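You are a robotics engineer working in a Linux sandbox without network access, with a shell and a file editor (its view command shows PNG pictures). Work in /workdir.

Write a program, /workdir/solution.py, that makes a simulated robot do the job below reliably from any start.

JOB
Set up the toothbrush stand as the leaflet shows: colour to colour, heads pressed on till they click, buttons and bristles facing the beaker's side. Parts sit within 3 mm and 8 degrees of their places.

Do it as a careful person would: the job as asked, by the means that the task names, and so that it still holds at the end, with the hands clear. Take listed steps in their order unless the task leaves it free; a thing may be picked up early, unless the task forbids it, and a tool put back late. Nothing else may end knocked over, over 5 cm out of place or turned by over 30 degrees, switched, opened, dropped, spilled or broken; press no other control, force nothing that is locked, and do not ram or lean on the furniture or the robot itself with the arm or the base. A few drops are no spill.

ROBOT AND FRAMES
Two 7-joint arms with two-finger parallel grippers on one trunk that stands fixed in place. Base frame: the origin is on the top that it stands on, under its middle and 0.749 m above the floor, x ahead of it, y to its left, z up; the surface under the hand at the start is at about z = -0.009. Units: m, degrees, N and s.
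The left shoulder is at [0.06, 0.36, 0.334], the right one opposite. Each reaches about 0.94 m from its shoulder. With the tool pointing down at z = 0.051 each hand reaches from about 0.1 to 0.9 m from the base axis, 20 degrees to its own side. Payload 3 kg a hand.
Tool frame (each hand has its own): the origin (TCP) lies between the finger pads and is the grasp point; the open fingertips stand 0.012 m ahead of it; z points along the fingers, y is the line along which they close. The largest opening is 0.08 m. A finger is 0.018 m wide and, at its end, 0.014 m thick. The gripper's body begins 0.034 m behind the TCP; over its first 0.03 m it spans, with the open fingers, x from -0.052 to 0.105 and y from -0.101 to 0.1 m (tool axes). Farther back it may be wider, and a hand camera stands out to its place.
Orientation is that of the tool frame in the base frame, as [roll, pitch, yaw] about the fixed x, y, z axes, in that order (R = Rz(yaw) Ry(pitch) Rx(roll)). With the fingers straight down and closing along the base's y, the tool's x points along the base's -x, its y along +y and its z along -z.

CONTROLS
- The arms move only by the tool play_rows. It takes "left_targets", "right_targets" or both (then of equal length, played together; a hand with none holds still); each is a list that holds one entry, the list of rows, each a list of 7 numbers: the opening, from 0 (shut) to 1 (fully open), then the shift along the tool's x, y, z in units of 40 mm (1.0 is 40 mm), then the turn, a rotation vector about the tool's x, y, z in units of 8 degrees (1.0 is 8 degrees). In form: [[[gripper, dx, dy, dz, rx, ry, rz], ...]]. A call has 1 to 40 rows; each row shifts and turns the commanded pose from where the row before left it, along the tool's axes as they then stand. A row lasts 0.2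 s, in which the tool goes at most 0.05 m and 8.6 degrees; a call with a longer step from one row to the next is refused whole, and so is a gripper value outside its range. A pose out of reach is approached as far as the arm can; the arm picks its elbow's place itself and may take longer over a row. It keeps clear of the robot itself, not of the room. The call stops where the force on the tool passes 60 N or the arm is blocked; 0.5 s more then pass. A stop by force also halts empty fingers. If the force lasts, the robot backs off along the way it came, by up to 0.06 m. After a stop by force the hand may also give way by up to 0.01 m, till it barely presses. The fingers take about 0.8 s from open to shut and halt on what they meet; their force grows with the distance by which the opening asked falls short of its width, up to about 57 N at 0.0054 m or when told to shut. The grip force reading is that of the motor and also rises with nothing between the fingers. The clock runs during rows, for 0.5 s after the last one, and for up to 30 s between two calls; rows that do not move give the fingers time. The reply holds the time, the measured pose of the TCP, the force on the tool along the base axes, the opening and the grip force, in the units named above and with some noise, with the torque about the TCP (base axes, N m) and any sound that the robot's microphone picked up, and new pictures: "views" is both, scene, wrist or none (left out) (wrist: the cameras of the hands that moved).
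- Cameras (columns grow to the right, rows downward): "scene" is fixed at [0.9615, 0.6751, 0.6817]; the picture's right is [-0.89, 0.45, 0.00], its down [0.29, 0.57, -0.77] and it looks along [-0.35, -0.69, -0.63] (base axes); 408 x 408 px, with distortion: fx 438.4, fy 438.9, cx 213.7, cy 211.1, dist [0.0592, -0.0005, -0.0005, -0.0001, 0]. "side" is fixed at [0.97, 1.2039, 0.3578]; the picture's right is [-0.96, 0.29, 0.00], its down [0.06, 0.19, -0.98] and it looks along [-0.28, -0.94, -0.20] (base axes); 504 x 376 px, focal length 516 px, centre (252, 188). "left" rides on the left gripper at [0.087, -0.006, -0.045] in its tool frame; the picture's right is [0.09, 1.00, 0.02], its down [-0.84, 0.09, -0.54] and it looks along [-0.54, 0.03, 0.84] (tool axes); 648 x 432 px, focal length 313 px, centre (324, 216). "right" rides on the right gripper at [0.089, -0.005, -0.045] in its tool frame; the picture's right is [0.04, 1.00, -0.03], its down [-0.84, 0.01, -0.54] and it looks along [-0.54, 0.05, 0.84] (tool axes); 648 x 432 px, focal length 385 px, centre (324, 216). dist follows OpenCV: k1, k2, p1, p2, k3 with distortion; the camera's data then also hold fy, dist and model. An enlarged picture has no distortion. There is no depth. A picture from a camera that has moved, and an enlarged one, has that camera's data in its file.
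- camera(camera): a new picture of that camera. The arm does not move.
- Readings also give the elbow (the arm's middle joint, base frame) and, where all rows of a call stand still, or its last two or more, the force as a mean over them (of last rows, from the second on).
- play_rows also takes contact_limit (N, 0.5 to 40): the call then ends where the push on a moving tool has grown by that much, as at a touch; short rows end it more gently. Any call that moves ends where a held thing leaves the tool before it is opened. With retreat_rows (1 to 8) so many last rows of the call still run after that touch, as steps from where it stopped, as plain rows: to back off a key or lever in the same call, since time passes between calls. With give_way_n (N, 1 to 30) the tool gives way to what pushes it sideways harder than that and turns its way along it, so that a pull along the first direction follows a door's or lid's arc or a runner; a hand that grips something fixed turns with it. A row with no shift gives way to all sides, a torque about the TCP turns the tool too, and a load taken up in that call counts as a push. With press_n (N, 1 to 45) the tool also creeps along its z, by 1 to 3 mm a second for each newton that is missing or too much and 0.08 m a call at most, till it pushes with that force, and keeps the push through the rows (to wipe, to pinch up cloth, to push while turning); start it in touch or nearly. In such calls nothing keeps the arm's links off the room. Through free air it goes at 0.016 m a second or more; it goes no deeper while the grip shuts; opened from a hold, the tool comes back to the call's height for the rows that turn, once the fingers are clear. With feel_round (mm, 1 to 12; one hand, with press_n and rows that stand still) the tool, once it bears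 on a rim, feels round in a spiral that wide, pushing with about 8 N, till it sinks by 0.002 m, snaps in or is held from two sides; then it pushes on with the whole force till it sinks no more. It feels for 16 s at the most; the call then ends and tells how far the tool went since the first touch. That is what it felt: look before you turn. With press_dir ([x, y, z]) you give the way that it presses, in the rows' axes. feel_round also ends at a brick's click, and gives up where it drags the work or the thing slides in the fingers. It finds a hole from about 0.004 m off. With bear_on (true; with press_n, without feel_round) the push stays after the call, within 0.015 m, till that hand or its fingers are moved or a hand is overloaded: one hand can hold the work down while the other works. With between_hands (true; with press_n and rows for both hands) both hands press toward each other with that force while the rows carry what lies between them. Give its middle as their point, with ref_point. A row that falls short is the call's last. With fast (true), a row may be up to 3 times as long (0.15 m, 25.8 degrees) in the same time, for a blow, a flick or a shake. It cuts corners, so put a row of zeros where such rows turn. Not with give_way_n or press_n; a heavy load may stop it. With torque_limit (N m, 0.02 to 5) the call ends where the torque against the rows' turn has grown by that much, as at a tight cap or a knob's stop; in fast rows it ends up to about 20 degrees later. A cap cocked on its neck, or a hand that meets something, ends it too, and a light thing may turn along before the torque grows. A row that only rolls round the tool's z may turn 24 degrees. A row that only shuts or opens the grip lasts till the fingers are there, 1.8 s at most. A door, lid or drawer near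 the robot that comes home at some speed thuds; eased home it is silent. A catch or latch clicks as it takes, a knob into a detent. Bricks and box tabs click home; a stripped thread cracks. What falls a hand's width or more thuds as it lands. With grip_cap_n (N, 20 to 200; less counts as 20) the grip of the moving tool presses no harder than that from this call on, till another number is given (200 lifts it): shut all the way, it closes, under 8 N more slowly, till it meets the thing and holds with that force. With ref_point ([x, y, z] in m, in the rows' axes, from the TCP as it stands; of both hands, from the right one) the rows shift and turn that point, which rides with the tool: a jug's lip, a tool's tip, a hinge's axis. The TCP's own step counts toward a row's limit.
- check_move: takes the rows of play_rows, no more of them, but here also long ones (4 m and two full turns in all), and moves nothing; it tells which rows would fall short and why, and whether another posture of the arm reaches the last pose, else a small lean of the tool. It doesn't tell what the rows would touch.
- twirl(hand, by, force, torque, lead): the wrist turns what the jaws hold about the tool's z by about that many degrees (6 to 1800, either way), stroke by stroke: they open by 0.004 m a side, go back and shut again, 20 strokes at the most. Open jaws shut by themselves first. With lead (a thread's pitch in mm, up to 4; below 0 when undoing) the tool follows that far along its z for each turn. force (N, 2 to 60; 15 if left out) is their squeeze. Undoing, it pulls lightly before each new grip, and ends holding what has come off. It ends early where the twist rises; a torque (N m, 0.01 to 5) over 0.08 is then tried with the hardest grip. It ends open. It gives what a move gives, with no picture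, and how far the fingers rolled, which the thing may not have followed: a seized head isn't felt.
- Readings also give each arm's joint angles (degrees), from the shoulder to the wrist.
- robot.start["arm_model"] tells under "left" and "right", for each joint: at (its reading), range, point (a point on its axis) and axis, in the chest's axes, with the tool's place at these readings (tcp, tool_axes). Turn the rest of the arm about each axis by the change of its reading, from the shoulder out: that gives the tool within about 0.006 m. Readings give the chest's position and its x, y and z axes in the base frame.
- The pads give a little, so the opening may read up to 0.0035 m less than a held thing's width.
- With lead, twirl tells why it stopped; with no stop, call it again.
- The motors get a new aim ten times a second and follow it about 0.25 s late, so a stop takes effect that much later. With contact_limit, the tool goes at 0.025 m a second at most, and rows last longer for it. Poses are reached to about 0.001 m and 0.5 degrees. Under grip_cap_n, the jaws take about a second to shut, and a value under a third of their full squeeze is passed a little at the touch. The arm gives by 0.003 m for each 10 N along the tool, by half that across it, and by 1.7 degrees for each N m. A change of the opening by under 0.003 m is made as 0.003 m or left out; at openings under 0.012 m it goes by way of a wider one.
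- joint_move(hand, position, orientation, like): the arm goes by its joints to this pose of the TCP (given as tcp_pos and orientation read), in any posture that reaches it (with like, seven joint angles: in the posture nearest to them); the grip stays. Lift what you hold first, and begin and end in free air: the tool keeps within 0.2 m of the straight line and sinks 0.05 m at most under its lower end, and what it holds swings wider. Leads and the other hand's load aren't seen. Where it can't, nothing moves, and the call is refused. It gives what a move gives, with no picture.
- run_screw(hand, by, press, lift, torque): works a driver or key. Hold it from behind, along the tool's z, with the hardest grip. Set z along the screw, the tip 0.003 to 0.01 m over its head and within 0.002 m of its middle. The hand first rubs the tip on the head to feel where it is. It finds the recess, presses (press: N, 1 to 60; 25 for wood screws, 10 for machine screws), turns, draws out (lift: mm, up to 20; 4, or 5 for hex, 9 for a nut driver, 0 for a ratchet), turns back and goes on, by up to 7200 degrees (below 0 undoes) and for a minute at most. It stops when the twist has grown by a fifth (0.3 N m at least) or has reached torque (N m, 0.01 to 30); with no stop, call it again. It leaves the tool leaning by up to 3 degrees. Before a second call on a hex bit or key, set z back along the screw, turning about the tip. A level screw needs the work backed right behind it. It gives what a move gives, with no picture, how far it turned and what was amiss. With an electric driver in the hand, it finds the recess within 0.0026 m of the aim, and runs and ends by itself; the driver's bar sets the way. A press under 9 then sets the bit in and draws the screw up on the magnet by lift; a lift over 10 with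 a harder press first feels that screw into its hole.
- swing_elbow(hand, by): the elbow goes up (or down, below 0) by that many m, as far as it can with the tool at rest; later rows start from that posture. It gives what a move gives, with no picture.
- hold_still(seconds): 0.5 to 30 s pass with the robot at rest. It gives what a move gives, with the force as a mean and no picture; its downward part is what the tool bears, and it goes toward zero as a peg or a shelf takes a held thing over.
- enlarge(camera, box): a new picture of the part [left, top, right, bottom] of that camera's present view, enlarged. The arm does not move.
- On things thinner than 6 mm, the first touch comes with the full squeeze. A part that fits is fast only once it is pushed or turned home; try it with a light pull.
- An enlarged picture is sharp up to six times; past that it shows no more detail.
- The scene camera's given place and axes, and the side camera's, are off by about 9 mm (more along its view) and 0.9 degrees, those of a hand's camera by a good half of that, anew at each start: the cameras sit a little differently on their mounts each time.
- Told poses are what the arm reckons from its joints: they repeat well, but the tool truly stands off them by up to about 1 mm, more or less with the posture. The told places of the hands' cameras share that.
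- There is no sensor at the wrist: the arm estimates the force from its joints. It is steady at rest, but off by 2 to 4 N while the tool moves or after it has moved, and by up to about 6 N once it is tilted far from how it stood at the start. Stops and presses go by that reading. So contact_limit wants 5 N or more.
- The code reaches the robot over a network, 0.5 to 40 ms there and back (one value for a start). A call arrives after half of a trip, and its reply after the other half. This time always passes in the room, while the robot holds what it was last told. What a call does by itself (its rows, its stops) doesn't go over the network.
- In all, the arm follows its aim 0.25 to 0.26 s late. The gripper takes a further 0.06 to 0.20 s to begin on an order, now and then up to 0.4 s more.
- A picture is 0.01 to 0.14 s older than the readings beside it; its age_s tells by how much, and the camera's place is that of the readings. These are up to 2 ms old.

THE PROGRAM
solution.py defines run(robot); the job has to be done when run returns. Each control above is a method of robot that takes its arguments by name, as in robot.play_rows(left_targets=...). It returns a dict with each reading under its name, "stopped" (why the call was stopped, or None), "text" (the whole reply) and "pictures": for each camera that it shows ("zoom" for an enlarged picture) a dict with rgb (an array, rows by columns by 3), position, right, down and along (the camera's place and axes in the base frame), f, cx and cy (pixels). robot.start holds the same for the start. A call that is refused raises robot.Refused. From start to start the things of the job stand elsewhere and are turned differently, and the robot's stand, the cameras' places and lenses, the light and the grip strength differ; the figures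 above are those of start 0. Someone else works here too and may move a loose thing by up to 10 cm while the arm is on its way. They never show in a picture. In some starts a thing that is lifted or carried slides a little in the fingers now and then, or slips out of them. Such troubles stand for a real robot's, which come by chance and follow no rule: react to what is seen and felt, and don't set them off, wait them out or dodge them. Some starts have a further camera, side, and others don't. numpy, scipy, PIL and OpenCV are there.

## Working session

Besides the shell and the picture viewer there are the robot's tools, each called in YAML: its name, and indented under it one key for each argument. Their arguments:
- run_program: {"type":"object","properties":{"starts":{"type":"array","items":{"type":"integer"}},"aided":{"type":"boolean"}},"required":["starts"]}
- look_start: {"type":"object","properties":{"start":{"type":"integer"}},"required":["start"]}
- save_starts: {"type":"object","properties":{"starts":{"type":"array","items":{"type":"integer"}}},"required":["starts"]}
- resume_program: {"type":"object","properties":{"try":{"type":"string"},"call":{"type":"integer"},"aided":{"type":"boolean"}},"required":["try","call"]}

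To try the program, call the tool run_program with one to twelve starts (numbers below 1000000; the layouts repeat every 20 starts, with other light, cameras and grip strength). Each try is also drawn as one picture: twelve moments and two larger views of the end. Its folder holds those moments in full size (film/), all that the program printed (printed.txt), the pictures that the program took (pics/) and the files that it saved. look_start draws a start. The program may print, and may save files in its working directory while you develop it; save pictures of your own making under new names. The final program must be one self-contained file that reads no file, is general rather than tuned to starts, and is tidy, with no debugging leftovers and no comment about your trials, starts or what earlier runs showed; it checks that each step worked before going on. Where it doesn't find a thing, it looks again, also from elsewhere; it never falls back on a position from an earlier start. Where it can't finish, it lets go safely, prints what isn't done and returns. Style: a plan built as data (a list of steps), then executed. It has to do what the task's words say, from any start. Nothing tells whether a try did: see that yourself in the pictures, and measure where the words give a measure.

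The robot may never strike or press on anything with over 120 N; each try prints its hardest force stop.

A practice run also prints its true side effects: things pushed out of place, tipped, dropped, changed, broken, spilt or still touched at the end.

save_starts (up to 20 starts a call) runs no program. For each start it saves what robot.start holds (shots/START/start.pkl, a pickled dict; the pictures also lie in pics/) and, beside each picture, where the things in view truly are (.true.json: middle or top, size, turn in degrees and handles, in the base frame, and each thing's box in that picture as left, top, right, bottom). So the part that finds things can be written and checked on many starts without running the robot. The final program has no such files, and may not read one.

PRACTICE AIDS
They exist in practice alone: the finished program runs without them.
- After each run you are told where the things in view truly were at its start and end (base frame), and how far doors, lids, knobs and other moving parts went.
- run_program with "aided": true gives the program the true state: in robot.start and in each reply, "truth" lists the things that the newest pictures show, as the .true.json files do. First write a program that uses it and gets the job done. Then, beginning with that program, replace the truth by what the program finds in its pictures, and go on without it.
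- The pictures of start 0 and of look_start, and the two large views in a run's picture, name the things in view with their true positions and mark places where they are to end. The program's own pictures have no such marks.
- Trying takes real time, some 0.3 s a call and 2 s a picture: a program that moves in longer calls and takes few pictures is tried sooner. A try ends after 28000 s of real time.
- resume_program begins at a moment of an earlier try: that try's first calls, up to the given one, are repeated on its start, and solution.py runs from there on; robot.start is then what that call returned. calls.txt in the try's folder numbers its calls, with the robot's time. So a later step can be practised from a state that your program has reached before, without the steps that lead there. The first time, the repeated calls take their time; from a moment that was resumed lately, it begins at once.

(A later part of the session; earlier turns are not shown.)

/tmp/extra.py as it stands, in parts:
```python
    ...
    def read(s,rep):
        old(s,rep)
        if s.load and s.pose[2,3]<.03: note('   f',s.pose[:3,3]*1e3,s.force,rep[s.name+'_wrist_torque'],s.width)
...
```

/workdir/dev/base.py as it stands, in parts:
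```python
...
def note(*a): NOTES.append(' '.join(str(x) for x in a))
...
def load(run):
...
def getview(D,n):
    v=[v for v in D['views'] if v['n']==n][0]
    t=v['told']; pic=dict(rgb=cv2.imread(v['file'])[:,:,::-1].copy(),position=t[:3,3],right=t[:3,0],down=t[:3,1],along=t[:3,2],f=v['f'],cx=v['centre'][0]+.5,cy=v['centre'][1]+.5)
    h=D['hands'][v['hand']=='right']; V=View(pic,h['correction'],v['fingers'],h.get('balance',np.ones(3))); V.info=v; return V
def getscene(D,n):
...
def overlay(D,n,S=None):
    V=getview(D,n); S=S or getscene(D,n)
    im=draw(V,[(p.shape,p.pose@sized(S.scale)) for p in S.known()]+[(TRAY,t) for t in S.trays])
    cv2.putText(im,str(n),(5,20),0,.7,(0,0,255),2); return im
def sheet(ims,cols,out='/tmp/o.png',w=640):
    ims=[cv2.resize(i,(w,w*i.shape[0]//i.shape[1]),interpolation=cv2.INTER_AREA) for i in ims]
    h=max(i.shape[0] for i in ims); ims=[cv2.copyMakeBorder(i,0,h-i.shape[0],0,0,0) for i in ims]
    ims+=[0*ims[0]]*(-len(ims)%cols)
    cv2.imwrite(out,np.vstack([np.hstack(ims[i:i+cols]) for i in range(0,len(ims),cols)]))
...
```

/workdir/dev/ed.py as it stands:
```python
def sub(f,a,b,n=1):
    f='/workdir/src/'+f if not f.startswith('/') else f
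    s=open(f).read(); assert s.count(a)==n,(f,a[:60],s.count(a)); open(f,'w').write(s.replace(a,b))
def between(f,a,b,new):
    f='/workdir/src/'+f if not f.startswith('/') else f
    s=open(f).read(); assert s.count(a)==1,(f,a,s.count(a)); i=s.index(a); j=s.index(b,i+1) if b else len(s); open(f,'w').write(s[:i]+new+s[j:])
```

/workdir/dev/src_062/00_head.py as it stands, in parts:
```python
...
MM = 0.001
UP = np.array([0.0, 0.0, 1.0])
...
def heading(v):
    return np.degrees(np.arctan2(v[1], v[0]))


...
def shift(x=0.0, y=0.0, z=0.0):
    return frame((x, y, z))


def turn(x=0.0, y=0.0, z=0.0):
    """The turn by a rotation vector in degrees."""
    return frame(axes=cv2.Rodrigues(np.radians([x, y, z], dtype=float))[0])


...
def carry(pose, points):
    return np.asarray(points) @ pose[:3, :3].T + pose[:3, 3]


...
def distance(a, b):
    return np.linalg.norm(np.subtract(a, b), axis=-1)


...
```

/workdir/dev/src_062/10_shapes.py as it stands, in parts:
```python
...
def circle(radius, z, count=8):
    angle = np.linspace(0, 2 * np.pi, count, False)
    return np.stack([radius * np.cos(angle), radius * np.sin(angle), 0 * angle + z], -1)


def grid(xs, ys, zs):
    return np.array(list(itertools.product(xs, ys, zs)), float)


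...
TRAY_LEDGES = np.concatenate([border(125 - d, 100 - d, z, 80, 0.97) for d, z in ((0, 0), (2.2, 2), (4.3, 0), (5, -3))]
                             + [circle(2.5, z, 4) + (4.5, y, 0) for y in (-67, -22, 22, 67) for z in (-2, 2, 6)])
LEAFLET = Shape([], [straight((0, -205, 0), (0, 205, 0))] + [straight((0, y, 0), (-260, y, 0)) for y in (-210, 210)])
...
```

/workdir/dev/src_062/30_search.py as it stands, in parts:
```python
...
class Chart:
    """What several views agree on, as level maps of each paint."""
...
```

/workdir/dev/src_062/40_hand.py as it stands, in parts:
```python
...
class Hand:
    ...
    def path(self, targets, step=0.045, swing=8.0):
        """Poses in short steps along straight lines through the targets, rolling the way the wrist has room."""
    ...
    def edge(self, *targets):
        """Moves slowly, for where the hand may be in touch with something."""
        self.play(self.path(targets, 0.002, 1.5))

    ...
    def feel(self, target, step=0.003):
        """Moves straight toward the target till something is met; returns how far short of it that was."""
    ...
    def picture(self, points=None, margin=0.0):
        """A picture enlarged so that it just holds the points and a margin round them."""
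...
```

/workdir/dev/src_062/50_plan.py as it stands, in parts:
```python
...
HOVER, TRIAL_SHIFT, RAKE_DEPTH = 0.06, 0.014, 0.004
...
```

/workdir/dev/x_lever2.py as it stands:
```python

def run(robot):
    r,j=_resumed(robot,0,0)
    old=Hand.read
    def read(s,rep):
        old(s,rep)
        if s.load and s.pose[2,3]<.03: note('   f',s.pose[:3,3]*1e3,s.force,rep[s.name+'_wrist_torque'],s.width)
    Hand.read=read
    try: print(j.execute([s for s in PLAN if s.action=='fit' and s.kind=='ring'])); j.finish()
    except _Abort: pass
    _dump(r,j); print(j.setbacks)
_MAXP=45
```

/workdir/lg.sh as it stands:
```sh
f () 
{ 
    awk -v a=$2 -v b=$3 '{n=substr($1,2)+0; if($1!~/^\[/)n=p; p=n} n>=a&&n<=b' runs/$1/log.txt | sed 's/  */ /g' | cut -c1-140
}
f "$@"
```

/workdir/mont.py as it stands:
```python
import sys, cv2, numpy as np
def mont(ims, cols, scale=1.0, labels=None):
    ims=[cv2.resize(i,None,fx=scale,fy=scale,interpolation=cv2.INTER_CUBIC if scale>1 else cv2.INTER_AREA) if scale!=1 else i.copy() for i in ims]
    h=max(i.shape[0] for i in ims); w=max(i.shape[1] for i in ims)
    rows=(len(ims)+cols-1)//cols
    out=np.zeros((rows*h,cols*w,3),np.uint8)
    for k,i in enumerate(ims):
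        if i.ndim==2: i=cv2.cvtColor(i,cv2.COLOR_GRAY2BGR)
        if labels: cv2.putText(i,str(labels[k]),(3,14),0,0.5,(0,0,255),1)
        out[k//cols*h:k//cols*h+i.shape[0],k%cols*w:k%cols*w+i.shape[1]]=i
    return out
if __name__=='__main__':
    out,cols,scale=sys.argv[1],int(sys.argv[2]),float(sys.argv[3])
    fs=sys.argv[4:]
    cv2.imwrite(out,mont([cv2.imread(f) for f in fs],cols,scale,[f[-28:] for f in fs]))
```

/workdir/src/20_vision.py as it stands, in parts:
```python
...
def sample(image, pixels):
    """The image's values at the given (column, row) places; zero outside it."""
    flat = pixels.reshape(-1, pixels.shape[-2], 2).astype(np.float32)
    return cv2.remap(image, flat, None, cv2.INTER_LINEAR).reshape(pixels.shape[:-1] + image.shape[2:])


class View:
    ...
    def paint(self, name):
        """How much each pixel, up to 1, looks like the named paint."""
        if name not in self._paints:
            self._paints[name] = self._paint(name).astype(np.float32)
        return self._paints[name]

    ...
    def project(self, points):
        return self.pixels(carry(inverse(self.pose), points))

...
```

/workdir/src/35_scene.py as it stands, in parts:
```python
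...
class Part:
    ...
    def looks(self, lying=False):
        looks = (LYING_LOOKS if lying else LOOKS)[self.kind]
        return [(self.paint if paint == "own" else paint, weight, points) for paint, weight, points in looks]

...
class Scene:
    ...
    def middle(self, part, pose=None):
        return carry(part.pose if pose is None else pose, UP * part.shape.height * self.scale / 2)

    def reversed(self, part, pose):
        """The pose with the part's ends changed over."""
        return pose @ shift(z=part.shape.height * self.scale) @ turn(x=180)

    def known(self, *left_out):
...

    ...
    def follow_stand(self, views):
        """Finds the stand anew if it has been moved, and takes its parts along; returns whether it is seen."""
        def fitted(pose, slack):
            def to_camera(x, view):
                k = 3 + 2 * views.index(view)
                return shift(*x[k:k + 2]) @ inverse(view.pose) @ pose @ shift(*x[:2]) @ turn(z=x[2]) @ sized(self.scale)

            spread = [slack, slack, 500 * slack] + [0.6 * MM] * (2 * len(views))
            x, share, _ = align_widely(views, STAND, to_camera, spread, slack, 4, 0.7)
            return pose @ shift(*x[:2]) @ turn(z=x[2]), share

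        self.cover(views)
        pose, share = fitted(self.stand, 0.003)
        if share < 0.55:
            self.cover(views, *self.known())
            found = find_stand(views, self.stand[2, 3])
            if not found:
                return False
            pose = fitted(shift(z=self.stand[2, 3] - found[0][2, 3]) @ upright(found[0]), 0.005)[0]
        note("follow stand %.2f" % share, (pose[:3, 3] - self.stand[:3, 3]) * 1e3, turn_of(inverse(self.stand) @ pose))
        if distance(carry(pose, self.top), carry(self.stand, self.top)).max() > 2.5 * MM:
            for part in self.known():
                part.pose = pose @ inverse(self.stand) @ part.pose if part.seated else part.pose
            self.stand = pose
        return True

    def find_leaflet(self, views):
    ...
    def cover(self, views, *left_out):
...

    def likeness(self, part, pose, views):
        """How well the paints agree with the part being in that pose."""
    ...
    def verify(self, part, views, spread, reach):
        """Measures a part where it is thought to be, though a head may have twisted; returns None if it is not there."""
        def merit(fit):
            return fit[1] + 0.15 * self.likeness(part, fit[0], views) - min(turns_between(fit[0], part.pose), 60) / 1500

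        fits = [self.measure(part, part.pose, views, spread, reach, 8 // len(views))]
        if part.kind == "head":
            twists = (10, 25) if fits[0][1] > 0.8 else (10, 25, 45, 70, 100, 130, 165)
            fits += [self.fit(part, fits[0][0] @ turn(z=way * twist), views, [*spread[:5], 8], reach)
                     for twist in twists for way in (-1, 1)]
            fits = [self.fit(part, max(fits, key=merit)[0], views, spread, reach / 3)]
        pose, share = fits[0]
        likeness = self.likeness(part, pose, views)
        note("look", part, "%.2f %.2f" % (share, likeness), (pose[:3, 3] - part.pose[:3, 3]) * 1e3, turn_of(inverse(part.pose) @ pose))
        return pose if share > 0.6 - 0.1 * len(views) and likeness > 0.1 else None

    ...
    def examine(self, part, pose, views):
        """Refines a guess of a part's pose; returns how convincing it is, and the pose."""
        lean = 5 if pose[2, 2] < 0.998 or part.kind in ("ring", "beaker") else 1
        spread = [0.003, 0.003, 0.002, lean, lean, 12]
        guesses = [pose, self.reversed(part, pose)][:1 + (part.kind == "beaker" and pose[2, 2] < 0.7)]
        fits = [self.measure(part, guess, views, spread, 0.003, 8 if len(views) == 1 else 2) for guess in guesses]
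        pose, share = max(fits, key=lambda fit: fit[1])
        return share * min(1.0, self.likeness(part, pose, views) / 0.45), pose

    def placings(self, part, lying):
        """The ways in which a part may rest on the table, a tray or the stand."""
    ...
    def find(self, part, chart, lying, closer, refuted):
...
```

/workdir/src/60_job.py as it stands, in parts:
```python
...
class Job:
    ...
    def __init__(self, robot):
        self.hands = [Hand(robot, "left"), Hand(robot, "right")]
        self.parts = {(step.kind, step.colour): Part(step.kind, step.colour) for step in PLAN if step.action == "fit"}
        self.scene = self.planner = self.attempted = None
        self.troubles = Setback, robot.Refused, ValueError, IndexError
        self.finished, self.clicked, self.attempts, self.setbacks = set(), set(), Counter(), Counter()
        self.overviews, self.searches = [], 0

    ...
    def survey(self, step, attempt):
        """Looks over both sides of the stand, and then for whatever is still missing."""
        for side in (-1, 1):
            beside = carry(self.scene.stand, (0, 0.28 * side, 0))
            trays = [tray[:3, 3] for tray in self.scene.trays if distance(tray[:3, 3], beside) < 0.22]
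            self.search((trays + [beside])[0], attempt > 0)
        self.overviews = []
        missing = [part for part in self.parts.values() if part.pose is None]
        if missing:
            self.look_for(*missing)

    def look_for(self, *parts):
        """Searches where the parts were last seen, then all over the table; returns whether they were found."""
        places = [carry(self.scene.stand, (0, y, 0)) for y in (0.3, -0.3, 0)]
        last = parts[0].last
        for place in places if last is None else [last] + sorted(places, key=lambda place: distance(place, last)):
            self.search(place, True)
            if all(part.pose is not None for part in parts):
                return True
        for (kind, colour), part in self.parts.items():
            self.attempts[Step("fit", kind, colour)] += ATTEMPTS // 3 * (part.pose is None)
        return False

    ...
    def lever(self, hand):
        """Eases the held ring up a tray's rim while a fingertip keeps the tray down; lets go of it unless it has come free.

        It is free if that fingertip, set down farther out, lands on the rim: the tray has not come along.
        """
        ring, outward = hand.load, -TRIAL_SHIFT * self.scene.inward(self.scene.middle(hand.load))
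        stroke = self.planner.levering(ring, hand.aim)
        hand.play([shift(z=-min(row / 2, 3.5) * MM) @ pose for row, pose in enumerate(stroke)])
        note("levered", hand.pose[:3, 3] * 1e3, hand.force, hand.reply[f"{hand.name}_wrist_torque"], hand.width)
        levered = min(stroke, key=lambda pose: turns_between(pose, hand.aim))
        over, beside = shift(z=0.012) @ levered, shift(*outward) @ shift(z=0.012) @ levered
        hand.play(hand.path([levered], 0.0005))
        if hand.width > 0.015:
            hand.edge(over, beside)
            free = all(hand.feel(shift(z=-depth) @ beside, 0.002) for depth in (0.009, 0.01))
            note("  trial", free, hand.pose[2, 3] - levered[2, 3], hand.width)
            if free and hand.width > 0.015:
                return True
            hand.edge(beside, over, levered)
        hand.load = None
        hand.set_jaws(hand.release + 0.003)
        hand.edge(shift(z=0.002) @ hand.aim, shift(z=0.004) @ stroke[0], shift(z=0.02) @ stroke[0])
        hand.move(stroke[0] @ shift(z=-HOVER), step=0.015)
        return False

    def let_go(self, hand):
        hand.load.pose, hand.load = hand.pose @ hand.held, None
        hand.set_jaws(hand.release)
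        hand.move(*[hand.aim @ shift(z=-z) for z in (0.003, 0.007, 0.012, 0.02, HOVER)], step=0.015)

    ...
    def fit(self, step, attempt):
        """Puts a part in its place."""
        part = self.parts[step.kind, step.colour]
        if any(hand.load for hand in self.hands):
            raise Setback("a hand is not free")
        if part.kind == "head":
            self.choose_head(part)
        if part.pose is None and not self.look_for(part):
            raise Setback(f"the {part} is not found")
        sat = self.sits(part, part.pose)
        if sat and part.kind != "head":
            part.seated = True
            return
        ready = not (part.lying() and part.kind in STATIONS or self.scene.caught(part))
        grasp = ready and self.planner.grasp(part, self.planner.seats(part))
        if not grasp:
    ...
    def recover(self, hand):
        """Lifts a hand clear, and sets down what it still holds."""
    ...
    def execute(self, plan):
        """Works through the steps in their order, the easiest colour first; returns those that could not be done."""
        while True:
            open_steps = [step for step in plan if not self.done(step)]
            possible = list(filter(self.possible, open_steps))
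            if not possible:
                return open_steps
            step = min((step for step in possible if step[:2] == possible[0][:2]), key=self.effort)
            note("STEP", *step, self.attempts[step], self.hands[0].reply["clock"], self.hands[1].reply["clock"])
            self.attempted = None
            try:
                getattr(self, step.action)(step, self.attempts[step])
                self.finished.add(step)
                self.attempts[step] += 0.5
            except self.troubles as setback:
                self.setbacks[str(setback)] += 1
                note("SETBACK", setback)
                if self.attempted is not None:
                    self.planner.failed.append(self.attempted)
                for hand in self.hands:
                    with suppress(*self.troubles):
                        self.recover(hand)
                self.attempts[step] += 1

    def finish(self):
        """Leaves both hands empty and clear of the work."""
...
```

```bash
cd /workdir && bash lg.sh 064_start335 464 545 | grep -v unwind | cut -c1-170; echo; bash lg.sh 064_start332 325 590 | grep -v "unwind\|panel\|stage" | cut -c1-150 | head -90
```

```text
[464 p83] setting aside ring (purple)
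[471 p84] look ring (purple) 0.95 1.36 [-0.9 -0.5 1. ] [ 0.7 -0.4 0. ]
[472 p84] pick ring (purple) left 1.0 [668.4 217.2 18.5] lean 0 turn 72 open 28.6
[476 p84] gripped 20.5 of 21.6 0.0 
[480 p84] levered [668. 217.4 18.3] [-0.8 0.1 12.5] [0.63, 1.06, -0.03] 0.0212
[483 p84] trial False 0.0005712482875773091 0.0212
[487 p84] resync [-0.3 2.9 3. ] [ 0.1 -0.1 -0.3] [ 10. 35.4 3.4 109.1 -3.2 35.7 -95.5]
[491 p85] TRUTH moved marker ring [0.669, 0.218, 0.009] 113.0 -> [0.667, 0.218, 0.011] 113.0 0
[502 p88] tray 0.97 [522.9 220.3 9.2]
[502 p88] tray 0.17 [804.8 55. 9.2]
[502 p88] follow stand 0.89 [-0.2 0.6 0. ] [ 0. -0. 0.1]
[502 p88] ring (purple) 1.30 0.98 [666.3 218.7 6.5] 1.0
[503 p89] closer 0.85 [666.9 218.8 6.1] 1.0
[503 p89] STEP fit ring purple 3.0 725.9 481.7
[503 p89] sits ring (purple) [ 316.2 265.8 -125.7] 0.0 0.0 0.0
[504 p89] setting aside ring (purple)
[509 p90] look ring (purple) 0.97 1.36 [-0.2 -0.6 0.4] [ 1.1 -0.4 0. ]
[510 p90] pick ring (purple) left 1.0 [666.8 218.1 20.5] lean 0 turn 71 open 28.6
[514 p90] gripped 20.7 of 21.6 0.0 
[518 p90] levered [667.5 218.5 19.3] [ 1.6 0.4 13.9] [0.25, 0.42, -0.25] 0.0193
[521 p90] trial False 0.0009712482875772997 0.0193
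[525 p90] resync [0.1 1.9 2.9] [-0. 0.2 0. ] [ 11.5 34.9 1.7 110. -2. 35.1 -96.4]
[531 p91] TRUTH moved marker ring [0.667, 0.218, 0.011] 113.0 -> [0.68, 0.192, 0.009] 38.0 90
[531 p91] TRUTH moved brush head tray [0.525, 0.219, 0.007] 69.0 -> [0.519, 0.176, 0.007] 84.0 0
[540 p94] tray 1.00 [518.9 176.3 9.2]
[540 p94] follow stand 0.78 [-0.1 1. 0. ] [ 0. -0. -0.]
[540 p94] ring (purple) 0.81 0.47 [681.2 190.9 4. ] 1.0
[541 p95] closer 0.35 [679.8 193.2 4.8] 0.99
[541 p95] ring (purple) 0.32 0.18 [688.6 196.6 -1.2] 1.0
[541 p95] ring (purple) 0.27 0.04 [666.3 193.6 0.7] 1.0
[541 p95] ring (purple) 0.92 0.78 [683.1 189.1 10.2] 0.03
[542 p96] closer 0.92 [683.4 187.9 8.4] -0.0
[542 p96] STEP fit ring purple 3.5 815.3 481.7
[542 p96] sits ring (purple) [ 325.3 242.5 -121.4] 0.0 0.0 89.8
[544 p96] setting aside ring (purple)

[329 p65] setting aside tube
[334 p66] look tube 1.00 0.76 [ 0.5 1.7 -1.5] [-0.3 0.8 -3.6]
[334 p66] SETBACK there is no room to take the tube
[335 p66] STEP fit ring purple 1.5 469.1 314.8
[335 p66] sits ring (purple) [ 88.6 288.9 -118.4] 0.0 0.0 0.0
[348 p66] setting aside head (yellow)
[351 p67] look head (yellow) 0.87 1.02 [0.2 1.1 0.4] [-0. -0.3 0.3]
[352 p67] pick head (yellow) left 0.4 [501.7 260.1 50.8] lean 0 turn 90 open 27.6
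[355 p67] gripped 6.7 of 7.6 0.0 
[359 p68] in hand 0.91 [-0.8 0.1 -0.3] [ 0. 1. -0.] w 6.7
[366 p69] look head (yellow) 0.91 1.11 [-0.4 0.4 -0.3] [ 0.1 -0.1 0.2]
[366 p69] STEP fit ring purple 2.0 502.1 314.8
[366 p69] sits ring (purple) [ 88.6 288.9 -118.4] 0.0 0.0 0.0
[377 p69] setting aside tube
[384 p70] look tube 0.92 1.01 [-0.5 -1.2 -1.6] [0. 0.3 3.3]
[384 p70] SETBACK there is no room to take the tube
 TRUTH off by 4: travel toothpaste [0.52, 0.316, 0.013] 9.0 97
[385 p70] STEP fit ring purple 3.0 510.9 524.5
[385 p70] sits ring (purple) [ 88.6 288.9 -118.4] 0.0 0.0 0.0
[402 p70] setting aside tube
[407 p71] look tube 0.88 1.00 [-0.4 2.3 -1.3] [-0. 0.4 0.7]
[408 p71] pick tube right 6.7 [523.4 293.2 17.9] lean 6 turn 172 open 45.1
[411 p71] gripped 36.7 of 37.6 0.0 
[413 p71] detour [ 49.7 69.2 7.9 51.6 -3.7 55.4 -45.4]
[418 p71] SETBACK the right arm does not reach
[424 p72] TRUTH in hand [-2.4 0. 3.1] yaw -0 tilt 1
[424 p72] in hand 0.96 [-2. -0.2 3. ] [-0.4 1. 0.5] w 36.7
[428 p72] STEP fit ring purple 4.0 510.9 585.5
[428 p72] sits ring (purple) [ 88.6 288.9 -118.4] 0.0 0.0 0.0
[436 p73] look ring (purple) 1.00 1.36 [-0.3 0.5 0.3] [ 0.7 0.8 -0. ]
 TRUTH off by 9000: travel toothpaste [0.529, -0.469, 0.059] 30.0 0
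[437 p73] pick ring (purple) left 1.6 [485.1 325.5 18.7] lean 12 turn 144 open 27.0
[441 p73] SETBACK something is in the way of the ring (purple)
 TRUTH off by 276: marker ring [0.485, 0.325, 0.007] -178.0 0
[442 p73] STEP fit ring purple 5.0 607.8 593.9
[466 p77] tray 0.96 [492.8 291. 8.8]
[466 p77] follow stand 0.92 [ 0.9 -0.4 -0. ] [-0. 0. -0.1]
[466 p77] tube 0.43 0.07 [462.6 56.1 5. ] 1.0
[466 p77] tube 0.43 0.08 [453.2 108.4 -2. ] 1.0
[466 p77] tube 0.38 0.04 [209.3 486.5 2.4] 1.0
[466 p77] tube 0.38 0.01 [450.3 101.4 -0.7] 1.0
[466 p77] tube 0.36 0.05 [461.4 75.2 2.7] 1.0
[466 p77] ring (purple) 1.28 1.00 [484.8 325.2 3. ] 1.0
[467 p78] closer 0.91 [484.8 325.6 3.4] 1.0
[467 p78] tube 0.49 0.20 [357. 276. 11.5] 0.07
[467 p78] tube 0.46 0.12 [443.7 62.6 30.3] 1.0
[467 p78] tube 0.45 0.20 [367.7 253.1 44.9] -0.17
[467 p78] tube 0.44 0.08 [445.2 106.4 28.6] 1.0
[467 p78] sits ring (purple) [ 88.5 289.2 -118.4] 0.0 0.0 0.0
[471 p79] look ring (purple) 1.00 1.36 [0.1 0.3 0.5] [ 0.9 0.3 -0. ]
[472 p79] pick ring (purple) left 1.7 [485.3 325.5 18.7] lean 12 turn 128 open 27.0
[476 p79] SETBACK something is in the way of the ring (purple)
[477 p79] STEP fit ring purple 6.0 656.2 593.9
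[499 p83] tray 0.99 [492.9 290.9 8.8]
[499 p83] follow stand 0.92 [ 0.7 0. -0. ] [-0. 0. -0.1]
[499 p83] tube 0.41 0.10 [455.7 63.5 1.4] 1.0
[499 p83] tube 0.41 0.12 [444.5 105.1 3.4] 1.0
[499 p83] tube 0.37 0.12 [463.3 84.9 -1.5] 1.0
[499 p83] tube 0.37 0.09 [461.6 66.7 3.9] 1.0
[499 p83] tube 0.35 0.03 [469.4 55.4 -1.3] 1.0
[499 p83] ring (purple) 1.24 0.99 [484.7 325.2 3.2] 1.0
[500 p84] closer 0.92 [484.7 325.7 3.1] 1.0
[500 p84] tube 0.48 0.17 [352. 257.1 39.5] -0.05
[500 p84] tube 0.46 0.15 [340. 260.2 34.4] -0.05
[500 p84] tube 0.44 0.23 [362.4 267.6 20. ] -0.05
[500 p84] tube 0.43 0.00 [383.8 116. 8. ] 0.02
[500 p84] sits ring (purple) [ 88.3 289.5 -118.4] 0.0 0.0 0.0
[504 p85] look ring (purple) 1.00 1.36 [ 0.2 -0.2 0.3] [ 0.7 0.7 -0. ]
[505 p85] pick ring (purple) left 1.9 [485.1 325.4 19.7] lean 24 turn 128 open 27.0
[508 p85] gripped 18.4 of 20.0 0.0 
[512 p86] in hand 0.93 [ 0.1 0.1 -0.3] [ 0. 1.4 -0. ] w 18.4
[512 p86] handle 0.95 [1.7 1.2 0.2]
[514 p86] lowered [-0.6 -0.1 0.3] [-0.8 0.7 1.6] 28.1
[517 p87] look ring (purple) 0.99 0.96 [0. 0.1 0.9] [-0. 0.1 0. ]
[517 p87] sits ring (purple) [-0.5 -0.1 1.3] 0.0 0.0 0.1
[517 p87] STEP fit head teal 0 712.3 593.9
[521 p87] sits head (teal) [ 200.9 219.9 -131.4] 53.1 53.1 0.3
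[527 p88] look head (teal) 0.93 0.83 [-0.1 -0.6 0.6] [-0.4 0.1 -0.1]
[528 p88] pick head (teal) left 0.7 [620.1 159.1 47.1] lean 0 turn -0 open 20.2
[531 p88] gripped 6.7 of 7.6 0.0 
[535 p89] in hand 0.73 [-0.7 -0.2 0.2] [0.2 0.8 0. ] w 6.7
[535 p89] handle 0.92 [-1.7 0.5 0.1]
[537 p89] lowered [-0. 0.3 11.3] [-0.4 0.2 -1.5] 19.1
[538 p89] TEXT heard: snap
[538 p89] heard snap
[538 p89] pressed 19.3 True [ 1.4 -2.3 -0.7]
[542 p90] look head (teal) 0.90 0.80 [ 0.1 -0.3 0.1] [-0.2 -0.1 -0.3]
[542 p90] sits head (teal) [ 0.6 -0.9 0.1] -0.2 1.6 0.2
[542 p90] STEP fit head orange 0 742.8 593.9
[548 p90] sits head (orange) [ 93.3 240.2 -128.1] 6.7 6.7 0.0
```

```bash
cd /workdir && python3 - <<'E'
exec(open('dev/base.py').read())
D=load('064_start335'); E=load('064_start332'); F=load('062_start333')
sheet([overlay(D,n) for n in (84,90,95)]+[overlay(E,n) for n in (73,79,70)]+[overlay(F,n) for n in (23,)]+[overlay(E,n) for n in (92,93)],3,w=520)
E
```

```text
(no output)
```

View /tmp/o.png

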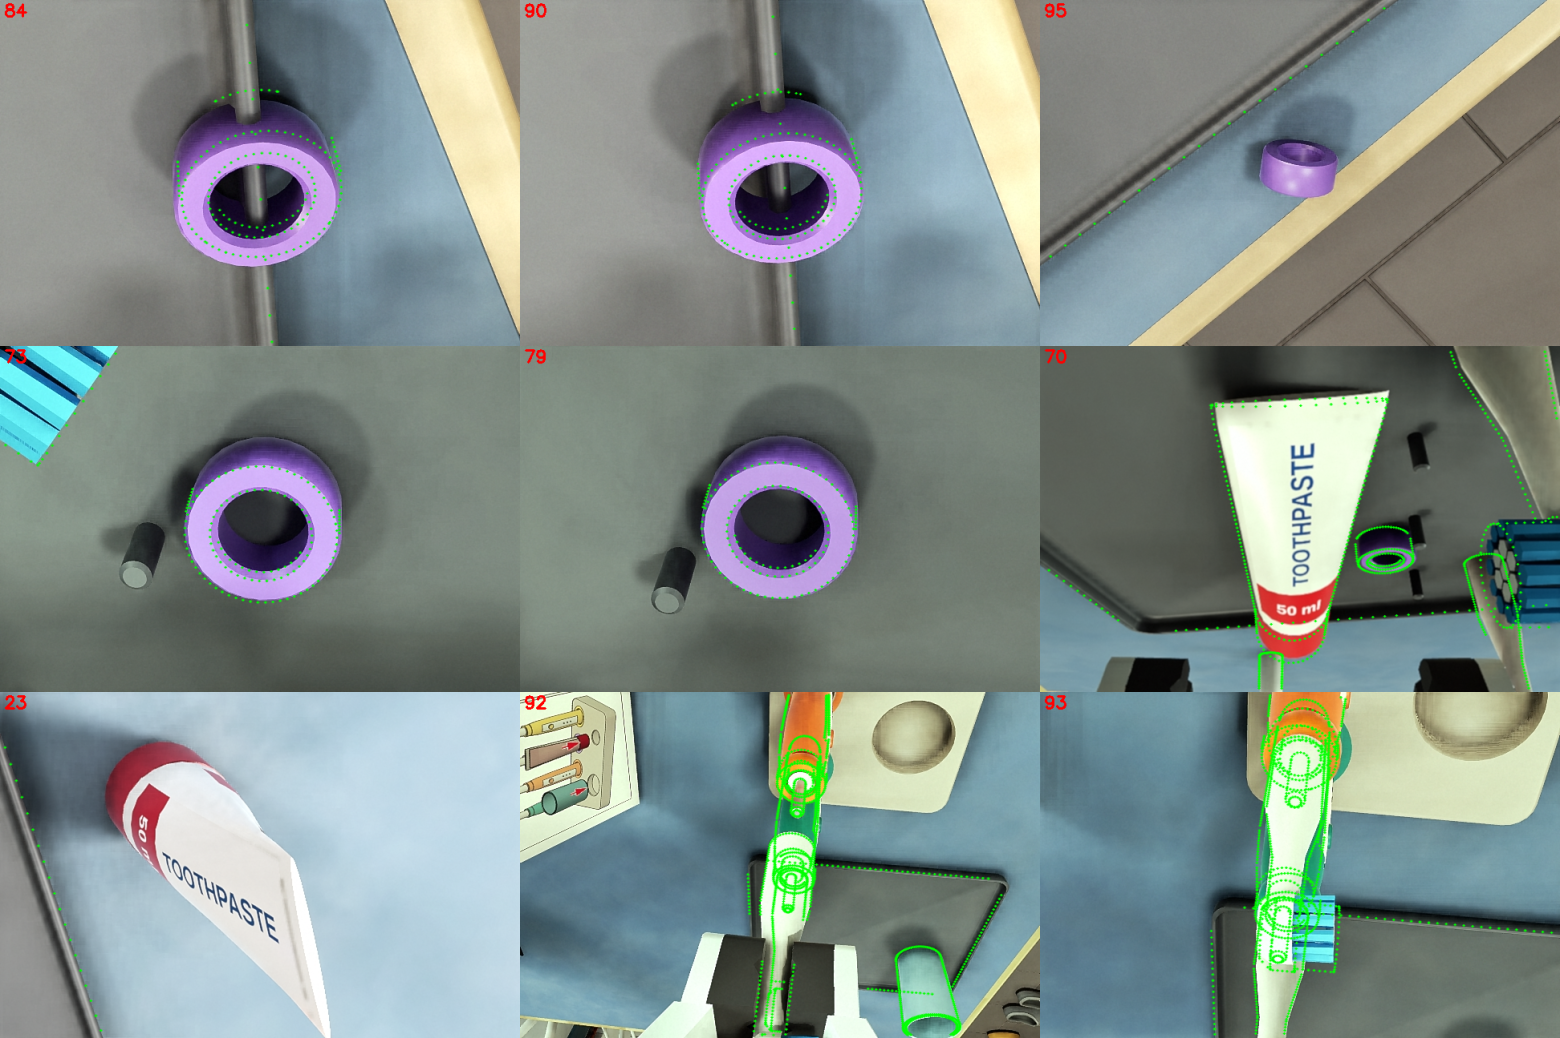

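```bash
cd /workdir && python3 - <<'E'
exec(open('dev/base.py').read())
E=load('064_start332'); F=load('062_start333')
ims=[]
for D,n in ((E,73),(E,70),(E,77),(F,98)):
    S=getscene(D,n); V=getview(D,n); im=overlay(D,n)
    for p in V.project(np.concatenate([carry(t,TRAY_LEDGES[-48:]) for t in S.trays])): cv2.circle(im,tuple(int(v) for v in p),1,(0,0,255),-1)
    ims.append(im); print([np.linalg.norm(t[:3,:3],axis=0)*1e3 for t in S.trays],S.scale)
S=getscene(F,23); V=[getview(F,n) for n in (19,20,21,22)]; p=S.parts['tube',None]; S.cover(V)
ch=Chart(V,(.2,.1),(.7,.6),.002)
for sc,g in ch.find(p.looks(),S.scale,S.placings(p,False),2,.014): print(sc,g[:3,3]*1e3,heading(g[:3,0]))
g=shift(.465,.451,S.table)
for a in range(0,180,15):
    q,po=S.examine(p,g@turn(z=a),V); print(a,'%.2f %.2f'%(q,S.likeness(p,g@turn(z=a),V)),po[:3,3]*1e3,round(heading(po[:3,0])))
sheet(ims,2,w=700)
E
bash lg.sh 064_start332 548 600 | grep -v "unwind\|panel" | cut -c1-150 | head -24
```

```text
[array([1.06, 0.99, 1.  ]), array([0.96, 1.03, 1.  ])] 0.0009702373408795621
[array([1.06, 0.99, 1.  ]), array([0.96, 1.03, 1.  ])] 0.0009702373408795621
[array([1.06, 0.99, 1.  ]), array([0.96, 1.03, 1.  ])] 0.0009702373408795621
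[array([1.03, 1.11, 1.  ]), array([0.97, 1.01, 1.  ])] 0.0010169422371223925
0.5875749588012695 [464.   448.    -1.17] 150.0
0.4533764719963074 [450.   440.    -1.17] 29.999999999999996
0 0.52 0.62 [465.77 450.7   -3.59] 5
15 0.49 0.60 [465.25 451.41  -2.85] 22
30 0.53 0.60 [465.5  449.53  -1.8 ] 32
45 0.60 0.59 [464.73 451.2   -3.55] 75
60 0.90 0.59 [465.42 451.08  -2.8 ] 97
75 0.90 0.62 [465.43 451.09  -2.79] 97
90 0.90 0.61 [465.43 451.09  -2.79] 97
105 0.90 0.61 [465.43 451.09  -2.79] 97
120 0.90 0.57 [465.42 451.08  -2.78] 97
135 0.90 0.60 [465.42 451.09  -2.79] 97
150 0.50 0.64 [465.93 451.46  -3.12] 151
165 0.52 0.68 [465.6  450.58  -3.5 ] -176
[548 p90] sits head (orange) [ 93.3 240.2 -128.1] 6.7 6.7 0.0
[553 p91] look head (orange) 0.90 0.99 [0.3 1. 0.5] [ 0. -0.3 0.3]
[554 p91] pick head (orange) left 0.6 [504.1 222.6 50.8] lean 0 turn 90 open 27.6
[557 p91] gripped 7.0 of 7.6 0.0 
[561 p92] in hand 0.82 [-0.1 -0.1 0.7] [-0.1 0.3 -0. ] w 6.6
[561 p92] handle 0.85 [ 2. -0.1 0.3]
[563 p92] lowered [-0.5 -0.8 5.5] [ 0.3 0.2 -1.9] 19.1
[564 p92] heard snap
[564 p92] stage 20 -0.2
[564 p92] pressed 19.0 True [ 1.5 -2.7 -0.2]
[568 p93] look head (orange) 0.89 0.98 [-0.5 1.5 -0.1] [-0. -0.1 4.7]
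[568 p93] sits head (orange) [ 0.1 0.4 -0.1] 4.6 4.6 0.1
[568 p93] SETBACK the head (orange) does not sit right
[568 p93] STEP fit head orange 1 772.5 593.9
[568 p93] sits head (orange) [ 0.1 0.4 -0.1] 4.6 4.6 0.1
[577 p94] look head (orange) 0.90 1.00 [-1.6 -1.3 -0.4] [ 0.2 0.2 -0.7]
[578 p94] pick head (orange) right 0.4 [441. -29.3 178.6] lean 0 turn -90 open 27.6
[581 p94] gripped 6.7 of 7.6 0.0 
[582 p94] pressed 1.0 True [-1.5 -0.9 -0.5]
[586 p95] look head (orange) 0.90 1.00 [-0.1 0.3 -0.9] [ 0. -0.1 -0.3]
[586 p95] sits head (orange) [-1.3 -0.4 -0.9] -0.4 0.4 0.1
[586 p95] STEP fit head purple 0 777.8 804.3
[592 p95] sits head (purple) [ 43.4 304.3 -127.6] 13.2 13.2 0.0
[597 p96] look head (purple) 0.91 1.03 [-0.2 0.5 0.6] [-0. -0.3 0.2]
```

View /tmp/o.png

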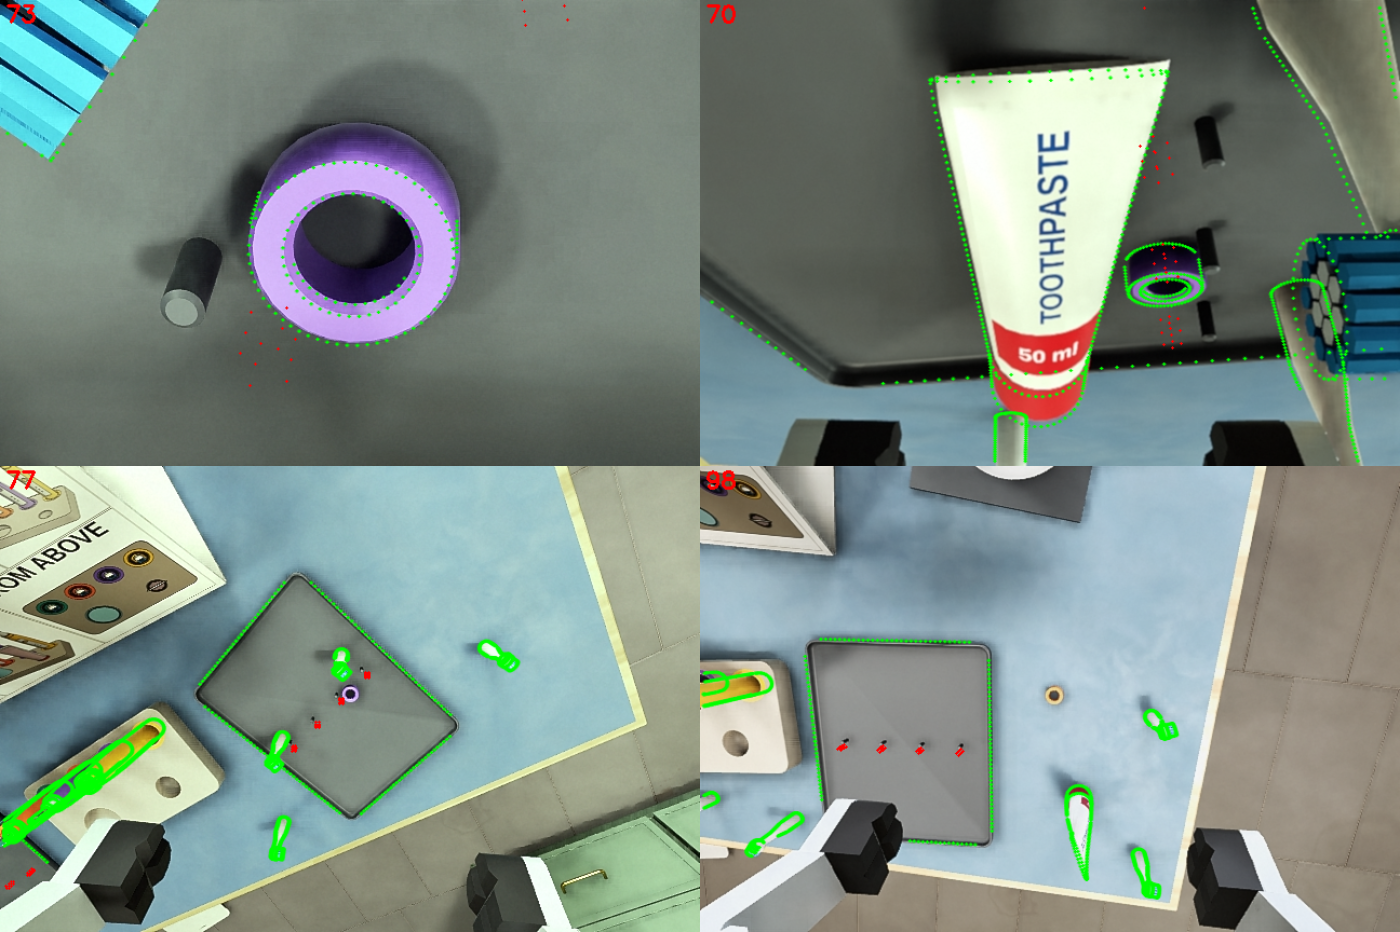

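```bash
cd /workdir && cat > /tmp/p.py <<'E'
exec(open('dev/base.py').read())
seen=Counter()
for d in sorted(glob.glob('runs/0[3-9]*_start*'),key=lambda d:(int(d.split('start')[1])%20,-int(d[5:8]))):
    run=d[5:]; lay=int(d.split('start')[1])%20
    if not os.path.exists(d+'/data.pkl') or not os.path.exists(d+'/log.txt') or 'STEP survey' not in open(d+'/log.txt').read() or seen[lay]>1: continue
    D=load(run); n0=D['n0']; ns=[v['n'] for v in D['views'] if v['n']>=n0 and v['f']<480][:8]
    if len(ns)<8 or len(D['views'])!=len(glob.glob(d+'/pics/*_zoom.png')): continue
    seen[lay]+=1
    n1=[v['n'] for v in D['views'] if v['load']][0]-1
    S=getscene(D,n1); o=[]
    for g in (ns[:4],ns[4:]):
        V=[getview(D,n) for n in g]; S.cover(V,*S.known()[:99*int(sys.argv[1])])
        c=np.mean([carry(v.pose,(0,0,(S.table+.03-v.pose[2,3])/v.pose[2,2])) for v in V],0)
        t=min(S.trays,key=lambda t:distance(t[:3,3],c))
        G=grid(np.arange(-40,41),np.arange(-6,7),np.arange(38,52,1.))
        P=np.stack([G[:,:1]+np.zeros(4),G[:,1:2]+G[:,2:]*np.array([-1.5,-.5,.5,1.5]),0*G[:,:1]+np.zeros(4)],-1)
        W=carry(t,P.reshape(-1,3)).reshape(-1,4,3)
        sc=np.mean([sample(v.paint('hole'),v.project(W)) for v in V],(0,2)); i=np.argmax(sc)
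        o.append(f'{G[i]} {sc[i]:.2f} 2nd {sc[abs(G[:,0]-G[i,0])>5].max():.2f} size {np.linalg.norm(t[:3,:2],axis=0)*1e3}')
    print(lay,run,'%.3f'%(S.scale*1e3),*o,flush=True)
E
OMP_NUM_THREADS=1 python3 /tmp/p.py 1
```

```text
0 044_start280 1.067 [-35.  -6.  40.] 0.49 2nd 0.39 size [0.98 0.97] [-6.  1. 44.] 0.72 2nd 0.67 size [1.06 1.06]
1 054_start301 1.022 [-40.  -6.  49.] 0.30 2nd 0.28 size [1.01 0.99] [-2.  0. 45.] 0.76 2nd 0.58 size [1.08 1.07]
1 042_start241 1.022 [-24.  -1.  46.] 0.31 2nd 0.25 size [1.01 1.  ] [-5.  0. 44.] 0.91 2nd 0.46 size [1.08 1.08]
2 062_start322 1.079 [-37.   4.  43.] 0.37 2nd 0.31 size [1.03 1.  ] [-6. -4. 50.] 0.86 2nd 0.56 size [1.   0.97]
2 031_start162 1.081 [-39.   6.  38.] 0.34 2nd 0.30 size [1.03 1.  ] [-5.  0. 45.] 0.84 2nd 0.57 size [1.01 0.98]
3 048_start303 1.011 [-34.   6.  51.] 0.30 2nd 0.27 size [1.02 1.  ] [-6.  0. 43.] 0.80 2nd 0.60 size [1.11 0.99]
3 031_start163 1.011 [-34.   3.  51.] 0.39 2nd 0.38 size [1.02 1.01] [-6.  1. 44.] 0.79 2nd 0.55 size [1.11 1.  ]
4 054_start304 1.038 [-5.  3. 51.] 0.40 2nd 0.36 size [0.99 0.99] [-9.  2. 46.] 0.63 2nd 0.52 size [0.97 1.09]
4 042_start244 1.037 [ 9.  4. 49.] 0.34 2nd 0.32 size [0.99 1.  ] [-6. -1. 44.] 0.70 2nd 0.60 size [0.98 1.1 ]
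5 062_start325 0.992 [-40.  -6.  38.] 0.47 2nd 0.44 size [1.   0.97] [-6.  0. 43.] 0.86 2nd 0.51 size [0.99 1.1 ]
5 052_start285 0.995 [-38.  -6.  38.] 0.43 2nd 0.38 size [1.   0.97] [-6.  0. 45.] 0.68 2nd 0.59 size [0.98 1.09]
6 052_start306 1.037 [-14.  -2.  38.] 0.50 2nd 0.35 size [0.97 0.98] [-5.  4. 43.] 0.78 2nd 0.59 size [1.05 0.98]
6 042_start246 1.036 [-15.  -2.  38.] 0.52 2nd 0.36 size [0.97 0.98] [-6.  3. 43.] 0.81 2nd 0.69 size [1.05 0.98]
7 064_start327 0.990 [-27.   6.  44.] 0.49 2nd 0.47 size [0.98 0.97] [-5.  1. 44.] 0.84 2nd 0.62 size [1.09 0.98]
7 041_start207 0.991 [-19.  -6.  42.] 0.47 2nd 0.41 size [0.98 0.98] [-6.  0. 44.] 0.87 2nd 0.63 size [1.09 0.98]
8 062_start328 0.939 [-29.   4.  38.] 0.55 2nd 0.47 size [0.99 1.02] [-4.  1. 44.] 0.85 2nd 0.67 size [1.01 1.  ]
8 042_start248 0.939 [-28.   3.  38.] 0.48 2nd 0.41 size [0.98 1.01] [-8.  1. 44.] 0.75 2nd 0.64 size [1.   0.99]
9 062_start329 0.952 [-25.  -3.  43.] 0.34 2nd 0.34 size [0.94 1.04] [-2.  1. 46.] 0.79 2nd 0.55 size [0.96 0.95]
9 054_start309 0.953 [-29.   6.  38.] 0.39 2nd 0.36 size [0.97 1.04] [-6.  0. 45.] 0.88 2nd 0.53 size [0.99 0.96]
10 064_start330 0.924 [-6. -1. 43.] 0.40 2nd 0.39 size [0.98 0.98] [-5.  1. 44.] 0.86 2nd 0.70 size [1.02 1.03]
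10 048_start310 0.923 [-7.  1. 42.] 0.37 2nd 0.34 size [0.98 0.97] [-4.  2. 44.] 0.85 2nd 0.55 size [1.02 1.03]
11 064_start331 1.048 [-20.   6.  47.] 0.35 2nd 0.34 size [0.95 0.98] [-5. -1. 43.] 0.88 2nd 0.45 size [1.05 1.1 ]
11 044_start291 1.045 [-26.   6.  43.] 0.42 2nd 0.34 size [0.97 0.98] [-5. -2. 47.] 0.86 2nd 0.60 size [1.05 1.04]
12 064_start332 0.970 [-33.   6.  38.] 0.40 2nd 0.40 size [0.96 1.03] [-4.  1. 44.] 0.74 2nd 0.68 size [1.06 0.99]
12 041_start212 0.972 [-30.   1.  38.] 0.40 2nd 0.33 size [0.97 1.04] [-5.  2. 44.] 0.89 2nd 0.56 size [1.06 0.99]
13 062_start333 1.017 [-1.  2. 38.] 0.55 2nd 0.50 size [0.97 1.01] [-4. -1. 43.] 0.87 2nd 0.50 size [1.03 1.12]
13 042_start253 1.017 [ 0. -1. 40.] 0.54 2nd 0.53 size [0.97 1.01] [-5. -2. 43.] 0.91 2nd 0.65 size [1.03 1.11]
14 054_start314 1.046 [16.  3. 38.] 0.43 2nd 0.41 size [1.03 1.  ] [-5.  1. 45.] 0.79 2nd 0.53 size [1.09 1.1 ]
14 044_start294 1.048 [17.  4. 40.] 0.47 2nd 0.38 size [1.04 1.01] [-5.  0. 44.] 0.73 2nd 0.53 size [1.09 1.11]
15 064_start335 1.047 [-27.   6.  40.] 0.34 2nd 0.32 size [1.02 1.02] [-2. -1. 41.] 0.72 2nd 0.65 size [1.09 1.06]
15 042_start255 1.045 [-31.   2.  39.] 0.52 2nd 0.42 size [1.02 1.02] [-7.  3. 39.] 0.85 2nd 0.49 size [1.09 1.06]
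16 044_start296 1.049 [-40.  -3.  45.] 0.41 2nd 0.35 size [0.98 1.04] [-5. -2. 43.] 0.89 2nd 0.67 size [1.09 1.01]
17 064_start357 0.952 [-9.  3. 48.] 0.35 2nd 0.30 size [0.97 1.01] [-6.  0. 43.] 0.66 2nd 0.57 size [1.11 1.04]
17 062_start337 0.951 [-9.  6. 50.] 0.29 2nd 0.27 size [0.96 1.  ] [-15.   4.  43.] 0.54 2nd 0.51 size [1.1  1.03]
18 054_start318 0.980 [-16.   3.  38.] 0.38 2nd 0.34 size [1.   0.98] [-4. -1. 43.] 0.79 2nd 0.69 size [1.06 1.06]
19 044_start299 1.018 [-39.   6.  48.] 0.44 2nd 0.33 size [1.03 1.04] [-5.  0. 45.] 0.74 2nd 0.56 size [1.06 1.03]
```

```bash
cd /workdir && python3 - <<'E'
exec(open('/workdir/dev/ed.py').read())
sub('10_shapes.py','circle(2.5, z, 4) + (4.5, y, 0) for y in (-67, -22, 22, 67)','circle(3, z, 4) + (-5, y, 0) for y in (-66, -22, 22, 66)')
sub('35_scene.py','''        guesses = [pose, self.reversed(part, pose)][:1 + (part.kind == "beaker" and pose[2, 2] < 0.7)]
''','''        guesses = [pose @ turn(z=angle) for angle in ((0, 60, 120) if part.kind == "tube" else (0,))]
        if part.kind == "beaker" and pose[2, 2] < 0.7:
            guesses.append(self.reversed(part, pose))
''')
between('60_job.py','''        missing = [part for part in self.parts.values() if part.pose is None]
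        if missing:''','''        places = [carry(self.scene.stand''','''        self.look_for(*self.parts.values())

    def look_for(self, *parts):
        """Searches for missing parts where they were last seen, then all over the table; returns whether all are found."""
        parts = [part for part in parts if part.pose is None]
        if not parts:
            return True
''')
sub('60_job.py','if part.pose is None and not self.look_for(part):','if not self.look_for(part):')
sub('60_job.py','''            self.attempted = None
            try:''','''            self.attempted, known = None, self.scene.known() if self.scene else []
            try:''')
sub('60_job.py','''                        self.recover(hand)
                self.attempts[step] += 1''','''                        self.recover(hand)
                with suppress(*self.troubles):
                    self.look_for(*known)
                self.attempts[step] += 1''')
sub('60_job.py','''        """Eases the held ring up a tray's rim while a fingertip keeps the tray down; lets go of it unless it has come free.

        It is free if that fingertip, set down farther out, lands on the rim: the tray has not come along.
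        """
        ring, outward = hand.load, -TRIAL_SHIFT * self.scene.inward(self.scene.middle(hand.load))
''','''        """Eases the held ring up a tray's rim while a fingertip keeps the tray down; lets go of it unless it has come free."""
        ring, inward = hand.load, self.scene.inward(self.scene.middle(hand.load))
''')
sub('60_job.py','''shift(*outward) @ shift(z=0.012) @ levered''','''shift(*0.012 * UP - TRIAL_SHIFT * inward) @ levered''')
between('60_job.py','''            free = all(hand.feel(''','''                return True
            hand.edge(beside''','''            if self.left_tray(hand, inward) and hand.width > 0.015:
''')
sub('60_job.py','''    def let_go(self, hand):''','''    def left_tray(self, hand, inward):
        """Whether the held ring has left its tray behind: bare table shows round it, or a fingertip now lands on the rim."""
        start, view = hand.aim, hand.picture()
        side = np.sign(inward @ start[:3, 1])
        around = MM * np.array([(x, y * side, 9) for x, y in ((16, 6), (16, 14), (26, 6), (26, 14), (-22, 5))])
        note("  around", sample(view.paint("table"), view.project(carry(start, around))) * 100)
        if sample(view.paint("table"), view.project(carry(start, around))).min() > 0.7:
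            return True
        return all(hand.feel(shift(z=-depth) @ start, 0.002) for depth in (0.009, 0.01))

    def let_go(self, hand):''')
E
python3 dev/mkres.py 064_start335 84 dev/x_lever2.py
```

```text
(no output)
```

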